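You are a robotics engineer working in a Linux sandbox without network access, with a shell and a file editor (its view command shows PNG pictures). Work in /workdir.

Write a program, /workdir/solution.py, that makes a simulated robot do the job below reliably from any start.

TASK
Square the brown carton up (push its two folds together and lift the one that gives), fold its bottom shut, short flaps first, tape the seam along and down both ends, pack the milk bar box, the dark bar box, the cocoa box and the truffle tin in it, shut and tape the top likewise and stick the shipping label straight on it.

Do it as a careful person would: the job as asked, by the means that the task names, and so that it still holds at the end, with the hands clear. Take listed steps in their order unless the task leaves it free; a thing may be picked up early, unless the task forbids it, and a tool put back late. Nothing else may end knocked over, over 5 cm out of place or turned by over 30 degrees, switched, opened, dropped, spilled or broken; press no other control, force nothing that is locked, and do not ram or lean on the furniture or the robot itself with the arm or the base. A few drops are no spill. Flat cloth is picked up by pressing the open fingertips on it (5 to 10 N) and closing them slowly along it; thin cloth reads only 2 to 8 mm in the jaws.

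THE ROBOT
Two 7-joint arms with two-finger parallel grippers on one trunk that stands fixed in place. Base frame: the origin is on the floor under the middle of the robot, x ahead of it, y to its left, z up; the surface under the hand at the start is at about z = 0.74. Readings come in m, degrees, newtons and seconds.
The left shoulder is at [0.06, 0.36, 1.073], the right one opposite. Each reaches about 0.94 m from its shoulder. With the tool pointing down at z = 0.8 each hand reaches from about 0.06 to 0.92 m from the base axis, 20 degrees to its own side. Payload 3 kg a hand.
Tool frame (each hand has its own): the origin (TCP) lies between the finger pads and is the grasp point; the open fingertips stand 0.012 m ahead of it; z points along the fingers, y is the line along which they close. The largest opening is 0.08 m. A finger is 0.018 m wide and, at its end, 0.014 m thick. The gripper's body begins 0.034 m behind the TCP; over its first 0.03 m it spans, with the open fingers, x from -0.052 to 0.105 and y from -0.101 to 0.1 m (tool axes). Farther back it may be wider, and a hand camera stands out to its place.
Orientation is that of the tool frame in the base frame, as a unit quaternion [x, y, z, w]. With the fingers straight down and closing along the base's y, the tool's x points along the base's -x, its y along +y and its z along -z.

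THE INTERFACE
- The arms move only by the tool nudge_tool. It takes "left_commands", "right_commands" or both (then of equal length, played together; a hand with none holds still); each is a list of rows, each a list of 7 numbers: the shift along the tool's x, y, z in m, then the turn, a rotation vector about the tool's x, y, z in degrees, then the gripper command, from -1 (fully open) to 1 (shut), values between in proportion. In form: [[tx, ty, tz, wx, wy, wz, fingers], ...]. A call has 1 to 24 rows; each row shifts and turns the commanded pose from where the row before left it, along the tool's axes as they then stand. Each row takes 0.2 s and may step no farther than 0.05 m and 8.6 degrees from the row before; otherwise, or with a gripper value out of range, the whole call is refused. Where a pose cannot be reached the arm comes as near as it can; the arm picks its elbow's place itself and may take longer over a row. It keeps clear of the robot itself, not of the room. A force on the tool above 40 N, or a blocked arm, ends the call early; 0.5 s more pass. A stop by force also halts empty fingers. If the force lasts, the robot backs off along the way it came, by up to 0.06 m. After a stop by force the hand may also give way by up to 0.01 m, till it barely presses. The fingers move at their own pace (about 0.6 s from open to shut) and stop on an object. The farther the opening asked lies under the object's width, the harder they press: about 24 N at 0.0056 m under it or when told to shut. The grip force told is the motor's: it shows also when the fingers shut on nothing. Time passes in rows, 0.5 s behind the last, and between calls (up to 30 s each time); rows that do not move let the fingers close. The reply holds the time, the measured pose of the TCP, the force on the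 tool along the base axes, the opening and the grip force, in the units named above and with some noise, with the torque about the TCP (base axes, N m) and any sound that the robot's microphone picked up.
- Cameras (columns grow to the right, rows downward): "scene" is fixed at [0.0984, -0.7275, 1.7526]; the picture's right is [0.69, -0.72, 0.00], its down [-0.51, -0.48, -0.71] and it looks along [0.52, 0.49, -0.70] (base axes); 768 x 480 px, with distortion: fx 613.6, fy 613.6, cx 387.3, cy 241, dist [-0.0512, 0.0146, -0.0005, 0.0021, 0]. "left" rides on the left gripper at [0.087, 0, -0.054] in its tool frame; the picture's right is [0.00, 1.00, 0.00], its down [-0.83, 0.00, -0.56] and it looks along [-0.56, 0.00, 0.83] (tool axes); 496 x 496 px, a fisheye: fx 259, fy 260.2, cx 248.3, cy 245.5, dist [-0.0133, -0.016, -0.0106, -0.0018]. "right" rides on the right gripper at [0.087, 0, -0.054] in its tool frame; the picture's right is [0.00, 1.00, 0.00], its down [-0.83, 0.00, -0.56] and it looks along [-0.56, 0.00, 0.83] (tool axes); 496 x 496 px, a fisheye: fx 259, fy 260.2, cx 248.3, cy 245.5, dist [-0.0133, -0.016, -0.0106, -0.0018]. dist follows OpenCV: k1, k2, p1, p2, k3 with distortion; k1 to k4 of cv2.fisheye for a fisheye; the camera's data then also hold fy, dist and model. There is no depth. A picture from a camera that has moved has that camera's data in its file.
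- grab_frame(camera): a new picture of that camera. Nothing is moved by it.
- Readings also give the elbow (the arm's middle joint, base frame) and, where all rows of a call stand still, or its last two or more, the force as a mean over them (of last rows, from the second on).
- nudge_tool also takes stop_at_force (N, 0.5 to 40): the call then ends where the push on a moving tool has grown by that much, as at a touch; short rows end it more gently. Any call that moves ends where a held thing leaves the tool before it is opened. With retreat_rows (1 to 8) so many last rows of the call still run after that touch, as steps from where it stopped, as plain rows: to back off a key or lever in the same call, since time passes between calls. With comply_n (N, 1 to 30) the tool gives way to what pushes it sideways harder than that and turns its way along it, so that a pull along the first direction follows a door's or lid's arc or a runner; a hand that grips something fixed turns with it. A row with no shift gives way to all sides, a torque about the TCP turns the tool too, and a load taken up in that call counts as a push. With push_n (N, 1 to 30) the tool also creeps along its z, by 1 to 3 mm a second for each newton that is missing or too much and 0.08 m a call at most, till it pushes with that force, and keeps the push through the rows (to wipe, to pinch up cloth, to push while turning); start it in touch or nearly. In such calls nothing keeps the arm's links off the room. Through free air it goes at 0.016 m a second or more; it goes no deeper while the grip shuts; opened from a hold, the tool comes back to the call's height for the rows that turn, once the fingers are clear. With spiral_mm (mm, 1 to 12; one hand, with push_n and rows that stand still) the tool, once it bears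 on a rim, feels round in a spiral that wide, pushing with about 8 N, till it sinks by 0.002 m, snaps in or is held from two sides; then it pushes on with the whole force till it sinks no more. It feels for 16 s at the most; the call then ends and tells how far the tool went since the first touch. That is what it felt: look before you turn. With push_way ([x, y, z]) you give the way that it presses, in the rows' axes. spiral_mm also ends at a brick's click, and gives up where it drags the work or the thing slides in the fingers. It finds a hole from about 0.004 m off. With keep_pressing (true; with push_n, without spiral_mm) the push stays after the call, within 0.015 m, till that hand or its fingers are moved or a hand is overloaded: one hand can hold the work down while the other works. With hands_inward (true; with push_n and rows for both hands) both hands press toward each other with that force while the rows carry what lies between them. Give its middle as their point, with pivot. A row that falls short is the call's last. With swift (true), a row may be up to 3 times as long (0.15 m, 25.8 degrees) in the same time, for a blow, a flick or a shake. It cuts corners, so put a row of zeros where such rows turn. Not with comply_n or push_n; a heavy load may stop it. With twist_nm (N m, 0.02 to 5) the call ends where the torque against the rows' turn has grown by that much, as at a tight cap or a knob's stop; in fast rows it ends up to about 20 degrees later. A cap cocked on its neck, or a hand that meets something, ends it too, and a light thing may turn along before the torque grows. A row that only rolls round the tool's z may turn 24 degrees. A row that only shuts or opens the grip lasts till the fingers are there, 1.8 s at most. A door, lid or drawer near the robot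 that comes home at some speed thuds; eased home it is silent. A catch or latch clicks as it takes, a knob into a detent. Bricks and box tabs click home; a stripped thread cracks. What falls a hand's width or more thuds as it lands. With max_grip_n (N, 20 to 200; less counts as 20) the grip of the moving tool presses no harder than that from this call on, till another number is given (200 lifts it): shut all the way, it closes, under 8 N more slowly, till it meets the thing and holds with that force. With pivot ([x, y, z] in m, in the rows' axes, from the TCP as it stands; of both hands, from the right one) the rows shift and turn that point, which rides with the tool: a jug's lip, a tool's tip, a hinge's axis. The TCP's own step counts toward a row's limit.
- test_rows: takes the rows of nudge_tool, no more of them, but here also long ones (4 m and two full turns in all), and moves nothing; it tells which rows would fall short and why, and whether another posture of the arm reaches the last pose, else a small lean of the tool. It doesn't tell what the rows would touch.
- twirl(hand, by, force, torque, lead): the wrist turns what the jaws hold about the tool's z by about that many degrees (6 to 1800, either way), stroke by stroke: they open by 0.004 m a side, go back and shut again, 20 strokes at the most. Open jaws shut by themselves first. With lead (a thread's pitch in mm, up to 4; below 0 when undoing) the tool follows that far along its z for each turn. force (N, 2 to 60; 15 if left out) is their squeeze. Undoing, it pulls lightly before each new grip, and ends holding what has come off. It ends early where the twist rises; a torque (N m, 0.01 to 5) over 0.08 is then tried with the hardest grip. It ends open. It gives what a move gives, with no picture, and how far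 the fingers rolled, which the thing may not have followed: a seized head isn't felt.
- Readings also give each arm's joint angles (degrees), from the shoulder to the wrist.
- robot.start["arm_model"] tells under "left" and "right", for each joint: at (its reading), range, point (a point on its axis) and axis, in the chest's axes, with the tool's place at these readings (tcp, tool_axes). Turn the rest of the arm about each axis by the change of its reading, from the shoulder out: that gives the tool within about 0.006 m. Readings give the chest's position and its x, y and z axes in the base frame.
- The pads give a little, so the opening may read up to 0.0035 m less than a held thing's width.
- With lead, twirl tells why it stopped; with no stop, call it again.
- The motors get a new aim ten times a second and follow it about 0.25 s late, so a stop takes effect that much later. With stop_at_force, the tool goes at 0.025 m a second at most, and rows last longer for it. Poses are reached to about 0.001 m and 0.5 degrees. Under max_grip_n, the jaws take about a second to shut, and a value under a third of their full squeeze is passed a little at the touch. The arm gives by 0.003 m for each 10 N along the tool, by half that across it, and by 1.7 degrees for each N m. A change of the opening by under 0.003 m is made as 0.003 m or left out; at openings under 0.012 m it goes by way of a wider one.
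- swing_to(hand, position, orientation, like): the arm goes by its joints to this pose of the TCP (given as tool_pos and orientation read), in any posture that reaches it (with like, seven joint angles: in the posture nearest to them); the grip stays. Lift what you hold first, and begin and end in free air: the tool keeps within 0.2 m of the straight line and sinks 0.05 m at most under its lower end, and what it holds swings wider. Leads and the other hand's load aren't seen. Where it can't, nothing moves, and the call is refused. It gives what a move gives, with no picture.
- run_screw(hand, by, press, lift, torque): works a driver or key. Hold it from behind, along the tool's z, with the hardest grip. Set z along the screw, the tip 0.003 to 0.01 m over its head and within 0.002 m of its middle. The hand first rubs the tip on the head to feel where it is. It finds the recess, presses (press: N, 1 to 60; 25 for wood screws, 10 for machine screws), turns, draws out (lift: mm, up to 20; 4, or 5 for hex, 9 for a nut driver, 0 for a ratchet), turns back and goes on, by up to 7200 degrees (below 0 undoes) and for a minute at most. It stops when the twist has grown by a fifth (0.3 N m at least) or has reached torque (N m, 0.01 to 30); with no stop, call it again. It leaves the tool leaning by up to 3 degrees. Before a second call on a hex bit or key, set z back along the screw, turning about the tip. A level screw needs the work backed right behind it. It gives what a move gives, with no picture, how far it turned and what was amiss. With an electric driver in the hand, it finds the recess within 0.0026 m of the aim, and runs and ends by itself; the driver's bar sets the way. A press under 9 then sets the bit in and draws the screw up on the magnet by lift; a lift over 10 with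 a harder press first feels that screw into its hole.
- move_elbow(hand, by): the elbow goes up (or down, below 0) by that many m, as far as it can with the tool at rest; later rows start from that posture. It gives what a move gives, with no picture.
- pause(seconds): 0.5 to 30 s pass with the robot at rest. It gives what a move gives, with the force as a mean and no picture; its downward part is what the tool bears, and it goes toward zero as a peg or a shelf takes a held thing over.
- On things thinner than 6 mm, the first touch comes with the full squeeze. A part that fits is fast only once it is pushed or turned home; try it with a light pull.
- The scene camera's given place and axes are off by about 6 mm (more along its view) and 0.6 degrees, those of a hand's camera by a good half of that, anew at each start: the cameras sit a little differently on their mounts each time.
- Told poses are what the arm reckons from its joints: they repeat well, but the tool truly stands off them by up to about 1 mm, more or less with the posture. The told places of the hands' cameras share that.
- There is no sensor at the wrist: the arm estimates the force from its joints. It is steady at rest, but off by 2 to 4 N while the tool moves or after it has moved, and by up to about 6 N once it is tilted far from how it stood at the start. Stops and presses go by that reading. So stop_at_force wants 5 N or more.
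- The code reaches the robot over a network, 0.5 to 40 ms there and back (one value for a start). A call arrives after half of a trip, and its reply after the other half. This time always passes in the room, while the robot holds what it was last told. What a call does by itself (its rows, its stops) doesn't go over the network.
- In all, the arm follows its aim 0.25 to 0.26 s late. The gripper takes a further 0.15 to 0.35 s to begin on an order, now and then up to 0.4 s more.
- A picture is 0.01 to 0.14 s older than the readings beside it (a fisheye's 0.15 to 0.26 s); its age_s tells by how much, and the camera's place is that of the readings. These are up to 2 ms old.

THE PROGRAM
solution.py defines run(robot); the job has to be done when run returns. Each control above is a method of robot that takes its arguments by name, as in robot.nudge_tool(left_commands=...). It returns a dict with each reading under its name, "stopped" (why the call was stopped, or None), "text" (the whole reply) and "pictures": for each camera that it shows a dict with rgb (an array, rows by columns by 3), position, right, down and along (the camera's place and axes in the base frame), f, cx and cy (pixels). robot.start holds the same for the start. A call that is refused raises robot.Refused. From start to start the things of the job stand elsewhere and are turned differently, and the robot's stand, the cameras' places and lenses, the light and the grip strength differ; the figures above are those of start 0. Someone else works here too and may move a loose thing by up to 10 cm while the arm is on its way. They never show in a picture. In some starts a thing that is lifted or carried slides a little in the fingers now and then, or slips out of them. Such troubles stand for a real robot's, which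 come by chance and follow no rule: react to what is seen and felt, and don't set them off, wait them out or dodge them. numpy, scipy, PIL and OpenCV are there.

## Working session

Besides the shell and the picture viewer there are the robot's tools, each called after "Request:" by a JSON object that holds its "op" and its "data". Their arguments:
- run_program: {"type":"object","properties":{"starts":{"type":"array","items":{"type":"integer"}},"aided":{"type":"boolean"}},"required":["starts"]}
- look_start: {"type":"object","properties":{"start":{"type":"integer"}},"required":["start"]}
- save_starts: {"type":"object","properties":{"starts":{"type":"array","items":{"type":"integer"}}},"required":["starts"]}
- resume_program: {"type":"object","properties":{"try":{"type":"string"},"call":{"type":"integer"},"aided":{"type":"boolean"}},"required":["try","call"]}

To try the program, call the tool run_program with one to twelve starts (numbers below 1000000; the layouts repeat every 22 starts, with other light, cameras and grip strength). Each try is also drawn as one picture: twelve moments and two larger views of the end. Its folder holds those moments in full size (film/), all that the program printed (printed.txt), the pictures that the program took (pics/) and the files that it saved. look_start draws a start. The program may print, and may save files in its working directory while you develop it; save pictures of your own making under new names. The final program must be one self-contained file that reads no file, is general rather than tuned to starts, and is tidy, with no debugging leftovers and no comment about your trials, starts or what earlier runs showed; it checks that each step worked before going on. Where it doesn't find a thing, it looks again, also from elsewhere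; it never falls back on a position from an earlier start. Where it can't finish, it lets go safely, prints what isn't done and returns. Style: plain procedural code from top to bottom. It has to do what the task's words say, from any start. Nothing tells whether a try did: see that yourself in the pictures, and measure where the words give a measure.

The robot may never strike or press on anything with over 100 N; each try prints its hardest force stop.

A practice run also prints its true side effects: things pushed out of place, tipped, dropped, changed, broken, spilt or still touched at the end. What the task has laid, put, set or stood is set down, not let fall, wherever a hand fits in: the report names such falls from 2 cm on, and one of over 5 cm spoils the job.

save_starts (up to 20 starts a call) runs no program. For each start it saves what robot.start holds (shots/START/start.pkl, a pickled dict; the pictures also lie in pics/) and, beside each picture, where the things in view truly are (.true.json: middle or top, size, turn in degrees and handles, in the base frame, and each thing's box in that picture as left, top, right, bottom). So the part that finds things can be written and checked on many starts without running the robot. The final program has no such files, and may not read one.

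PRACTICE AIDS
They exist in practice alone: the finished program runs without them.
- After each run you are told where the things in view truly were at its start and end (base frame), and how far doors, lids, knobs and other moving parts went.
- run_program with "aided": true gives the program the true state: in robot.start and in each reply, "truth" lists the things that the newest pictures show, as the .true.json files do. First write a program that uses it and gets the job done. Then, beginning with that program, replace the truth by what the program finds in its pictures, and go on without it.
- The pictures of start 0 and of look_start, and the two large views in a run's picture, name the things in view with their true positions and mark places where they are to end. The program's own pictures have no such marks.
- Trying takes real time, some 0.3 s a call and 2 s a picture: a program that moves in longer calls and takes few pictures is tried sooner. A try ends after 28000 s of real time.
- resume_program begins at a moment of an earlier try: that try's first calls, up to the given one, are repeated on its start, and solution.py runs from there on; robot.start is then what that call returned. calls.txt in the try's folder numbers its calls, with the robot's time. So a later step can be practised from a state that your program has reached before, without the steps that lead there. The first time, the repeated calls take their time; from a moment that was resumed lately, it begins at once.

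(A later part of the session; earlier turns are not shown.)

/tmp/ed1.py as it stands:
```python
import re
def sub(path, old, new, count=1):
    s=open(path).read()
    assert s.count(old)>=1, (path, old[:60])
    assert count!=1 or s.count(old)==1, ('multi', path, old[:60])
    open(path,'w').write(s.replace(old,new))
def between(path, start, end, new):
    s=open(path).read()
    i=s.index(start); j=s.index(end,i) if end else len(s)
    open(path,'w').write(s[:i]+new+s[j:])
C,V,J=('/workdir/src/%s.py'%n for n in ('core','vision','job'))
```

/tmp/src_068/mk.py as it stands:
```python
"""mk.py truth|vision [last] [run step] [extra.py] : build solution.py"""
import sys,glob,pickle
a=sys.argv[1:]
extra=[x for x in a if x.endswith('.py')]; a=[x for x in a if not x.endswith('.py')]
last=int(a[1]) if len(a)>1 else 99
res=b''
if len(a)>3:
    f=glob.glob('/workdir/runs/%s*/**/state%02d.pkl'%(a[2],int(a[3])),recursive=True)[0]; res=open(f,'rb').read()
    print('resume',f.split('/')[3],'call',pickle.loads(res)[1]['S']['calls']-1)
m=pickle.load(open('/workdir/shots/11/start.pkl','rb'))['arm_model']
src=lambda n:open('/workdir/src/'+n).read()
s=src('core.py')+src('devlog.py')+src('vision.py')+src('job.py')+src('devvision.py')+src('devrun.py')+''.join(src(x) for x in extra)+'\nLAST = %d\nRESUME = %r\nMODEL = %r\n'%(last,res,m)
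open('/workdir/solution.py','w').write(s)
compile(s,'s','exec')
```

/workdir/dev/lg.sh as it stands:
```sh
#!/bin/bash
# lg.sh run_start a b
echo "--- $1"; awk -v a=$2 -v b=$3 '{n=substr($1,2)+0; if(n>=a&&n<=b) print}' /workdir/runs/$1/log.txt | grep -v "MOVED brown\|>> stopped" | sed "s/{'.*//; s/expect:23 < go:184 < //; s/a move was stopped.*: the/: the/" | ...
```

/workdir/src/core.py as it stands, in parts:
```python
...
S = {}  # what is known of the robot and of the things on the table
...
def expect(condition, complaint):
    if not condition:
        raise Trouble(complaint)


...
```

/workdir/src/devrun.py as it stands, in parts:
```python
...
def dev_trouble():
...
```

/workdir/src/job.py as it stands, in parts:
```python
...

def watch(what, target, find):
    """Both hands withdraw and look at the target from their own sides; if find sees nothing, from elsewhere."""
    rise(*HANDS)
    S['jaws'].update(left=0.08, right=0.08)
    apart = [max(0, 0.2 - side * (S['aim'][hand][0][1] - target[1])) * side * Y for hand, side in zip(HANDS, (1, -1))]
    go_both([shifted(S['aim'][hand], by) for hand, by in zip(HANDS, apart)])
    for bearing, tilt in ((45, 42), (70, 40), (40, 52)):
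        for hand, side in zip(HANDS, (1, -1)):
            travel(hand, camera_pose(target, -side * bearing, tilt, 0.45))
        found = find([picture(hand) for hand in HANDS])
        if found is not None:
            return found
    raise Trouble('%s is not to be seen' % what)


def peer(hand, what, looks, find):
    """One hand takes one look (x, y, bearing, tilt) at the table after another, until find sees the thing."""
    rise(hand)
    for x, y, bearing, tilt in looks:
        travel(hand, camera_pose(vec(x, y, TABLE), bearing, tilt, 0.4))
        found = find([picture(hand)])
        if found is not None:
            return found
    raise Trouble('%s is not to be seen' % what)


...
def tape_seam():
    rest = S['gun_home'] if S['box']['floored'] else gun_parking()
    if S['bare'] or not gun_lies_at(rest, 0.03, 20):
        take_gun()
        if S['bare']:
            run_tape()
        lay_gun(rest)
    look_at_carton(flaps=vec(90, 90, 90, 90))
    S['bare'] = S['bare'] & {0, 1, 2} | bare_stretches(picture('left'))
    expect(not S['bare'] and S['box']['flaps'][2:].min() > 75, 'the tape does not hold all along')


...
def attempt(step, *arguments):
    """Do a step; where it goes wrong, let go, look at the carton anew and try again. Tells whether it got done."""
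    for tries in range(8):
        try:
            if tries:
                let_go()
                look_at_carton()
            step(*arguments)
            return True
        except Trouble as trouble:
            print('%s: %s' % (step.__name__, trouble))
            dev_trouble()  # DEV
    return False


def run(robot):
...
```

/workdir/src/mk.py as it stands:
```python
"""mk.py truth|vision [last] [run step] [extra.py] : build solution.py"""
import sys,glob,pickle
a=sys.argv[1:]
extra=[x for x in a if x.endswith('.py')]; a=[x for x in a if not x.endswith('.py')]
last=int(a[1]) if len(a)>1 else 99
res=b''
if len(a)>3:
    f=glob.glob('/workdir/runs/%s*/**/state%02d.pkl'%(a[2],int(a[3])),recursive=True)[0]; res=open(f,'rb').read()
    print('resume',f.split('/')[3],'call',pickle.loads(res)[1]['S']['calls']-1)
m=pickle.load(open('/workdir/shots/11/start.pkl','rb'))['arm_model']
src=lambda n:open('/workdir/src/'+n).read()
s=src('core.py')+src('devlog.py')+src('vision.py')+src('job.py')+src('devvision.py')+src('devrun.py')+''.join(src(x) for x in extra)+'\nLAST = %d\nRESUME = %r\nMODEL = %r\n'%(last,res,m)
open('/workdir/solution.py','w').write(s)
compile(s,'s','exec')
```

```bash
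cd /workdir; grep -h "cut " runs/0{74,78,82,83,84,86}_*/log.txt | awk '{print}' | grep -- "-\|\*\|S" | cut -c1-150; grep -h "cut " runs/0{74,78,82,83,84,86}_*/log.txt | wc -l; dev/lg.sh 078_start15 500 640 150 | grep "cut\|TROUBLE\|off\|sits\|hold"
```

```text
#585 cut 54.0 heard: snap 6 6 6 4 4 4 4 4 4* 4 4 4 4 4 - 8 8 8
#539 cut 54.0 heard: snap 6 6 6 2 2 2 2 2 2 2 4* 4 4 4 - 6 6 6
#560 cut 50.0 heard: snap 6 6 6 4 4 4 4 4 4 4 4 4 4* 4 - 4 4 4
#576 cut 50.0 heard: ripheard: ripheard: snap 6 6 6 4 4 4 4 4 4 4 4* 4 4 4 - 6 6 6
#651 cut 50.0 heard: ripheard: snap 6 6 6 1 1 1 1 1 1S 1 1 1 1 1 1 2 2 2
#561 cut 50.0 heard: snap 6 - 9 1 1 1 1 1 1 1 1 1 1 1 1 2 2 2
#652 cut 46.0 heard: ripheard: snap 6 6 6 1 1 1 1 1 1S 1 1 1 1 1 1 2 2 2
#640 cut 50.0 heard: snap 6 6 6 4 4 4 4 4 4 4 4 4 4 4* 4 6 6 6
#555 cut 50.0 heard: snap 6 6 6 4 4 4 4 4 4 4 4* 4 4 4* 4 4 4 4
#623 cut 50.0 heard: snap 6 9 9 4 4 4 4 4 4 4 4 4 4* 4 - 4 4 4
#556 cut 50.0 heard: snap 6 6 6 4 4 4 4 4 4 4 6* 6 6 6 - 6 6 6
#569 cut 50.0 heard: snap 6 6 9 2 2 2 2 4 4 4 4* 4 4 4 - 6 6 6
#290 cut 50.0 heard: snap 6 6 6 2 2 2 2 2 2 2 - 2 4 4 4 2 2 4
#377 cut 50.0 heard: snap 6 6 6 1 1 1 1 1 1S 1 4 4 4 4 4 2 2 2
51
#509 sits [ 1.6  0.8 -0.6] q0.84
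#513 hold dp[ 0.  -0.6  5.5] dr[-0.2 -0.4 -0.1] F[-2  4  9] g30.8/1
#515 gun off [-0.1  1.   0.3] [0.4 0.2 0.9] g21.8
#528 side hold dp[0.4 0.9 9.3] dr[-0.2  0.   0. ] F[-3  5 18] g60.5/0
#550 gun off [-0.   1.4  0.8] [ 0.2 -0.3  0.7] g21.8
#556 cut 50.0 heard: snap 6 6 6 4 4 4 4 4 4 4 6* 6 6 6 - 6 6 6
#562 TROUBLE go_one:194 < carry_gun:1182 < lay_gun:1186 < tape_seam:1295 < attempt:1739 : the held thing left the tool; the commanded pose is now the 
```

```bash
cd /workdir; cat > /tmp/e56.py <<'E'
exec(open('/tmp/ed1.py').read())
sub(J,"    expect(not S['bare'] and S['box']['flaps'][2:].min() > 75, ","    expect(not S['bare'], ")
sub(J,"def watch(what, target, find):",'''def in_turn(looks):
    """The looks, beginning with another one each time that the same trouble has come again."""
    return np.roll(looks, -S['repeats'], 0)


def watch(what, target, find):''')
sub(J,"in ((45, 42), (70, 40), (40, 52)):","in in_turn([(45, 42), (70, 40), (40, 52)]):")
sub(J,"    for x, y, bearing, tilt in looks:\n","    for x, y, bearing, tilt in in_turn(looks):\n")
sub(J,"""    for tries in range(8):
        try:
            if tries:
""","""    troubles, S['repeats'] = [], 0
    while len(troubles) < 8:
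        try:
            if troubles:
""")
sub(J,"""            dev_trouble()  # DEV
""","""            dev_trouble()  # DEV
            S['repeats'] = troubles.count(str(trouble))
            troubles.append(str(trouble))
""")
E
python3 /tmp/e56.py; cat > src/x9.py <<'E'


def in_turn(looks):
    return np.roll(looks, -(1 + int(S['chest'][2] * 1e4 + S['model']['left']['at'][0] * 10) % 2), 0)
E
python3 src/mk.py vision 99 x9.py; python3 src/dry.py 3 | tail -2
```

```text
The carton is packed, taped and labelled.
cpu 3.9
```

Request:
{"op": "run_program", "data": {"starts": [45,47,48,51], "aided": true}}

```text
start 45: the program ran to its end; ended at 1165 s after 679 calls; force stops 0; side effects: none; picture: runs/087_start45/film.png
truly, at the start (base frame, m): brown carton middle [0.734, -0.224, 0.742], turned -109.0 degrees; milk bar box middle [0.628, 0.01, 0.758], turned 97.0 degrees; brown carton inside top [0.691, -0.209, 0.818], turned -109.0 degrees; dark bar box middle [0.613, 0.116, 0.758], turned 171.0 degrees; cocoa box middle [0.632, 0.203, 0.758], turned -17.0 degrees; truffle tin middle [0.75, 0.242, 0.758], turned -70.0 degrees; shipping label middle [0.832, 0.075, 0.815], turned -92.0 degrees; brown carton left bottom flap middle [0.665, -0.163, 0.748], turned to 0.0 degrees (shut 90.0, open 0.0); brown carton front bottom flap middle [0.65, -0.194, 0.742], turned to 0.0 degrees (shut 90.0, open 0.0); brown carton back bottom flap middle [0.6, -0.336, 0.751], turned to 0.0 degrees (shut 90.0, open 0.0); brown carton left wall middle [0.745, -0.191, 0.748], turned to 2.0 degrees (shut 90.0, open 0.0); brown carton back wall middle [0.684, -0.365, 0.751], turned to 178.0 degrees (shut 90.0, open 0.0); brown carton right bottom flap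 middle [0.592, -0.37, 0.744], turned to -0.0 degrees (shut 90.0, open 0.0); brown carton right wall middle [0.672, -0.399, 0.744], turned to 2.0 degrees (shut 90.0, open 0.0); brown carton left top flap middle [0.825, -0.219, 0.748], turned to 0.0 degrees (shut 90.0, open 0.0); brown carton front top flap middle [0.817, -0.253, 0.742], turned to 0.0 degrees (shut 90.0, open 0.0)
truly, at the end (base frame, m): brown carton middle [0.666, -0.273, 0.792], turned 162.0 degrees; shipping label middle [0.701, -0.165, 0.845], turned -108.0 degrees; brown carton right top flap middle [0.618, -0.174, 0.839], turned to 89.9 degrees (shut 90.0, open 0.0); brown carton front top flap middle [0.678, -0.237, 0.843], turned to 90.2 degrees (shut 90.0, open 0.0); brown carton right wall middle [0.581, -0.164, 0.792], turned to 87.5 degrees (shut 90.0, open 0.0); brown carton back top flap middle [0.697, -0.162, 0.843], turned to 90.2 degrees (shut 90.0, open 0.0); brown carton left top flap middle [0.757, -0.224, 0.839], turned to 89.9 degrees (shut 90.0, open 0.0); brown carton back wall middle [0.709, -0.125, 0.792], turned to 92.5 degrees (shut 90.0, open 0.0); brown carton left wall middle [0.794, -0.235, 0.792], turned to 87.5 degrees (shut 90.0, open 0.0)
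truly, parts that move: brown carton left bottom flap turns from 90 (shut) to 0 (open) degrees: 0 at the start, 0 to 124 on the way, 89.7 at the end; brown carton front bottom flap turns from 90 (shut) to 0 (open) degrees: 0 at the start, -61.7 to 90.3 on the way, 90 at the end; brown carton back bottom flap turns from 90 (shut) to 0 (open) degrees: 0 at the start, -62 to 90.3 on the way, 90 at the end; brown carton left wall turns from 90 (shut) to 0 (open) degrees: 2 at the start, 2 to 133.8 on the way, 87.5 at the end; brown carton back wall turns from 90 (shut) to 0 (open) degrees: 178 at the start, 46.2 to 178 on the way, 92.5 at the end; brown carton right bottom flap turns from 90 (shut) to 0 (open) degrees: -0 at the start, -0 to 130.1 on the way, 89.7 at the end; brown carton right wall turns from 90 (shut) to 0 (open) degrees: 2 at the start, 2 to 133.8 on the way, 87.5 at the end; brown carton left top flap turns from 90 (shut) to 0 (open) degrees: 0 at the start, -88.1 to 129.9 on the way, 89.9 at the end
tape_seam: a move was stopped: stopped in row 19 (right hand): the held thing left the tool; the commanded pose is now the measured one
The carton is packed, taped and labelled.

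start 47: the program ran to its end; ended at 2135 s after 1363 calls; force stops 0; side effects: none; picture: runs/087_start47/film.png
truly, at the start (base frame, m): brown carton middle [0.738, -0.21, 0.742], turned -83.0 degrees; milk bar box middle [0.61, 0.017, 0.758], turned 29.0 degrees; brown carton inside top [0.694, -0.216, 0.818], turned -83.0 degrees; dark bar box middle [0.746, -0.005, 0.758], turned 20.0 degrees; cocoa box middle [0.723, 0.105, 0.758], turned -116.0 degrees; truffle tin middle [0.61, 0.19, 0.758], turned 12.0 degrees; shipping label middle [0.869, 0.136, 0.815], turned -94.0 degrees; brown carton front bottom flap middle [0.65, -0.222, 0.742], turned to 0.0 degrees (shut 90.0, open 0.0); brown carton back bottom flap middle [0.669, -0.37, 0.751], turned to 0.0 degrees (shut 90.0, open 0.0); brown carton left bottom flap middle [0.649, -0.186, 0.748], turned to 0.0 degrees (shut 90.0, open 0.0); brown carton right bottom flap middle [0.677, -0.405, 0.744], turned to -0.0 degrees (shut 90.0, open 0.0); label feeder middle [0.895, 0.134, 0.777], turned -94.0 degrees; brown carton back wall middle [0.757, -0.359, 0.751], turned to 178.0 degrees (shut 90.0, open 0.0); brown carton left wall middle [0.734, -0.176, 0.748], turned to 2.0 degrees (shut 90.0, open 0.0); brown carton right wall middle [0.762, -0.394, 0.744], turned to 2.0 degrees (shut 90.0, open 0.0); brown carton left top flap middle [0.818, -0.165, 0.748], turned to 0.0 degrees (shut 90.0, open 0.0)
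truly, at the end (base frame, m): brown carton middle [0.671, -0.268, 0.792], turned 158.0 degrees; shipping label middle [0.869, 0.136, 0.815], turned -94.0 degrees; brown carton right top flap middle [0.629, -0.166, 0.839], turned to 90.0 degrees (shut 90.0, open 0.0); brown carton front top flap middle [0.685, -0.232, 0.843], turned to 89.8 degrees (shut 90.0, open 0.0); brown carton back top flap middle [0.709, -0.158, 0.843], turned to 90.3 degrees (shut 90.0, open 0.0); brown carton left top flap middle [0.765, -0.224, 0.839], turned to 90.0 degrees (shut 90.0, open 0.0); brown carton right wall middle [0.593, -0.153, 0.792], turned to 87.7 degrees (shut 90.0, open 0.0); brown carton back wall middle [0.723, -0.123, 0.792], turned to 92.3 degrees (shut 90.0, open 0.0); brown carton left wall middle [0.801, -0.237, 0.792], turned to 87.7 degrees (shut 90.0, open 0.0); red tape gun middle [0.804, -0.587, 0.769], turned -4.0 degrees
truly, parts that move: brown carton front bottom flap turns from 90 (shut) to 0 (open) degrees: 0 at the start, -61.4 to 90.3 on the way, 90 at the end; brown carton back bottom flap turns from 90 (shut) to 0 (open) degrees: 0 at the start, -61.3 to 90.3 on the way, 90 at the end; brown carton left bottom flap turns from 90 (shut) to 0 (open) degrees: 0 at the start, 0 to 124.2 on the way, 89.7 at the end; brown carton right bottom flap turns from 90 (shut) to 0 (open) degrees: -0 at the start, -0 to 129.7 on the way, 89.7 at the end; brown carton back wall turns from 90 (shut) to 0 (open) degrees: 178 at the start, 46.2 to 178 on the way, 92.3 at the end; brown carton left wall turns from 90 (shut) to 0 (open) degrees: 2 at the start, 2 to 133.8 on the way, 87.7 at the end; brown carton right wall turns from 90 (shut) to 0 (open) degrees: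 2 at the start, 2 to 133.8 on the way, 87.7 at the end; brown carton left top flap turns from 90 (shut) to 0 (open) degrees: 0 at the start, -89 to 131.4 on the way, 90 at the end
make_room: a move was stopped: stopped in row 1 (left hand): the held thing left the tool; the commanded pose is now the measured one
tape_seam: the tape does not hold all along
tape_seam: the tape does not hold all along
tape_seam: the tape does not hold all along
tape_seam: the tape does not hold all along
tape_seam: the tape does not hold all along
tape_seam: the tape does not hold all along
tape_seam: the tape does not hold all along
tape_seam: the tape does not hold all along
tape_seam: the tape does not hold all along
Not done: taping the top, sticking the label on.

start 48: the program ran to its end; ended at 2213 s after 1383 calls; force stops 2, the hardest at 40 N; side effects: none; picture: runs/087_start48/film.png
truly, at the start (base frame, m): brown carton middle [0.692, -0.07, 0.742], turned -80.0 degrees; milk bar box middle [0.613, 0.117, 0.758], turned 86.0 degrees; brown carton inside top [0.648, -0.077, 0.818], turned -80.0 degrees; dark bar box middle [0.792, 0.14, 0.758], turned -97.0 degrees; cocoa box middle [0.827, 0.309, 0.758], turned -117.0 degrees; truffle tin middle [0.641, 0.265, 0.758], turned -91.0 degrees; shipping label middle [0.927, 0.165, 0.815], turned -89.0 degrees; brown carton front bottom flap middle [0.604, -0.085, 0.742], turned to 0.0 degrees (shut 90.0, open 0.0); brown carton left bottom flap middle [0.602, -0.05, 0.748], turned to 0.0 degrees (shut 90.0, open 0.0); brown carton back bottom flap middle [0.63, -0.233, 0.751], turned to 0.0 degrees (shut 90.0, open 0.0); brown carton left wall middle [0.686, -0.035, 0.748], turned to 2.0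 degrees (shut 90.0, open 0.0); brown carton back wall middle [0.718, -0.217, 0.751], turned to 178.0 degrees (shut 90.0, open 0.0); brown carton front top flap middle [0.779, -0.054, 0.742], turned to 0.0 degrees (shut 90.0, open 0.0); brown carton left top flap middle [0.769, -0.02, 0.748], turned to 0.0 degrees (shut 90.0, open 0.0); brown carton back top flap middle [0.805, -0.202, 0.751], turned to 0.0 degrees (shut 90.0, open 0.0)
truly, at the end (base frame, m): brown carton middle [0.744, -0.155, 0.792], turned -161.0 degrees; shipping label middle [0.927, 0.165, 0.815], turned -89.0 degrees; red tape gun middle [0.764, -0.574, 0.769], turned 6.0 degrees
truly, parts that move: brown carton front bottom flap turns from 90 (shut) to 0 (open) degrees: 0 at the start, -61.4 to 90.3 on the way, 90 at the end; brown carton left bottom flap turns from 90 (shut) to 0 (open) degrees: 0 at the start, 0 to 123.9 on the way, 89.7 at the end; brown carton back bottom flap turns from 90 (shut) to 0 (open) degrees: 0 at the start, -62.5 to 90.3 on the way, 90 at the end; brown carton left wall turns from 90 (shut) to 0 (open) degrees: 2 at the start, 2 to 133.6 on the way, 87.7 at the end; brown carton back wall turns from 90 (shut) to 0 (open) degrees: 178 at the start, 46.4 to 178 on the way, 92.3 at the end; brown carton front top flap turns from 90 (shut) to 0 (open) degrees: 0 at the start, -79.8 to 90.3 on the way, 89.8 at the end; brown carton left top flap turns from 90 (shut) to 0 (open) degrees: 0 at the start, -88.4 to 131.7 on the way, 89.9 at the end; brown carton back top flap turns from 90 (shut) to 0 (open) degrees: 0 at the start, -62.2 to 90.3 on the way, 90.3 at the end
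tape_seam: a move was stopped: stopped in row 8 (right hand): the held thing left the tool; the commanded pose is now the measured one
tape_seam: a move was stopped: stopped in row 4 (right hand): the force on the tool passed its limit at 40 N (the readings are from after the stop); the commanded pose is now the measured one
tape_seam: a move was stopped: stopped in row 4 (right hand): the force on the tool passed its limit at 40 N (the readings are from after the stop); the commanded pose is now the measured one
tape_seam: a move was stopped: stopped in row 6 (right hand): the held thing left the tool; the commanded pose is now the measured one
tape_seam: the tape does not hold all along
tape_seam: the tape does not hold all along
tape_seam: the tape does not hold all along
tape_seam: the tape does not hold all along
tape_seam: the tape does not hold all along
tape_seam: the tape does not hold all along
tape_seam: the tape does not hold all along
tape_seam: the tape gun has slid in the jaws
Not done: taping the top, sticking the label on.

start 51: the program ran to its end; ended at 2099 s after 1310 calls; force stops 0; side effects: none; picture: runs/087_start51/film.png
truly, at the start (base frame, m): brown carton middle [0.66, -0.052, 0.742], turned -94.0 degrees; milk bar box middle [0.664, 0.132, 0.758], turned 174.0 degrees; brown carton inside top [0.616, -0.049, 0.818], turned -94.0 degrees; dark bar box middle [0.644, 0.29, 0.758], turned 138.0 degrees; cocoa box middle [0.781, 0.165, 0.758], turned -86.0 degrees; truffle tin middle [0.908, 0.221, 0.758], turned 83.0 degrees; shipping label middle [0.891, 0.073, 0.815], turned -84.0 degrees; brown carton back bottom flap middle [0.561, -0.196, 0.751], turned to 0.0 degrees (shut 90.0, open 0.0); brown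 carton front bottom flap middle [0.572, -0.046, 0.742], turned to 0.0 degrees (shut 90.0, open 0.0); brown carton left bottom flap middle [0.578, -0.011, 0.748], turned to 0.0 degrees (shut 90.0, open 0.0); brown carton right bottom flap middle [0.562, -0.231, 0.744], turned to -0.0 degrees (shut 90.0, open 0.0); brown carton back wall middle [0.649, -0.202, 0.751], turned to 178.0 degrees (shut 90.0, open 0.0); brown carton left wall middle [0.663, -0.017, 0.748], turned to 2.0 degrees (shut 90.0, open 0.0); brown carton right wall middle [0.647, -0.237, 0.744], turned to 2.0 degrees (shut 90.0, open 0.0); brown carton back top flap middle [0.738, -0.208, 0.751], turned to 0.0 degrees (shut 90.0, open 0.0); brown carton front top flap middle [0.749, -0.059, 0.742], turned to 0.0 degrees (shut 90.0, open 0.0)
truly, at the end (base frame, m): brown carton middle [0.671, -0.255, 0.792], turned 153.0 degrees; shipping label middle [0.891, 0.073, 0.815], turned -84.0 degrees; brown carton right top flap middle [0.638, -0.15, 0.839], turned to 89.9 degrees (shut 90.0, open 0.0); brown carton front top flap middle [0.688, -0.221, 0.843], turned to 90.1 degrees (shut 90.0, open 0.0); brown carton back top flap middle [0.718, -0.15, 0.843], turned to 90.2 degrees (shut 90.0, open 0.0); brown carton left top flap middle [0.768, -0.22, 0.839], turned to 89.9 degrees (shut 90.0, open 0.0); brown carton right wall middle [0.603, -0.134, 0.792], turned to 87.7 degrees (shut 90.0, open 0.0); brown carton back wall middle [0.735, -0.116, 0.792], turned to 92.3 degrees (shut 90.0, open 0.0); brown carton left wall middle [0.803, -0.236, 0.792], turned to 87.7 degrees (shut 90.0, open 0.0); red tape gun middle [0.78, -0.487, 0.769], turned 22.0 degrees; label feeder middle [0.917, 0.076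, 0.777], turned -84.0 degrees
truly, parts that move: brown carton back bottom flap turns from 90 (shut) to 0 (open) degrees: 0 at the start, -61.3 to 90.3 on the way, 90 at the end; brown carton front bottom flap turns from 90 (shut) to 0 (open) degrees: 0 at the start, -61.1 to 90.3 on the way, 90 at the end; brown carton left bottom flap turns from 90 (shut) to 0 (open) degrees: 0 at the start, 0 to 124.6 on the way, 89.7 at the end; brown carton right bottom flap turns from 90 (shut) to 0 (open) degrees: -0 at the start, -0 to 129.8 on the way, 89.7 at the end; brown carton back wall turns from 90 (shut) to 0 (open) degrees: 178 at the start, 46.1 to 178 on the way, 92.3 at the end; brown carton left wall turns from 90 (shut) to 0 (open) degrees: 2 at the start, 2 to 133.9 on the way, 87.7 at the end; brown carton right wall turns from 90 (shut) to 0 (open) degrees: 2 at the start, 2 to 133.9 on the way, 87.7 at the end; brown carton back top flap turns from 90 (shut) to 0 (open) degrees: 0 at the start, -60.9 to 90.3 on the way, 90.2 at the end
tape_seam: the tape does not hold all along
tape_seam: the tape does not hold all along
tape_seam: the tape does not hold all along
tape_seam: the tape does not hold all along
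tape_seam: the tape does not hold all along
tape_seam: the tape does not hold all along
tape_seam: the tape does not hold all along
tape_seam: the tape does not hold all along
Not done: taping the top, sticking the label on.
```

```bash
cd /workdir; ls; wc -l src/*.py
```

```text
dev
pics
runs
shots
solution.py
src
start0
tools_show.py
   241 src/core.py
    45 src/devlog.py
    43 src/devrun.py
    48 src/devvision.py
    55 src/dry.py
  1183 src/job.py
    14 src/mk.py
    67 src/truthfind.py
   447 src/vision.py
    27 src/x1.py
    33 src/x2.py
    11 src/x3.py
    21 src/x4.py
    24 src/x5.py
     9 src/x6.py
    34 src/x7.py
    55 src/x8.py
     4 src/x9.py
  2361 total
```

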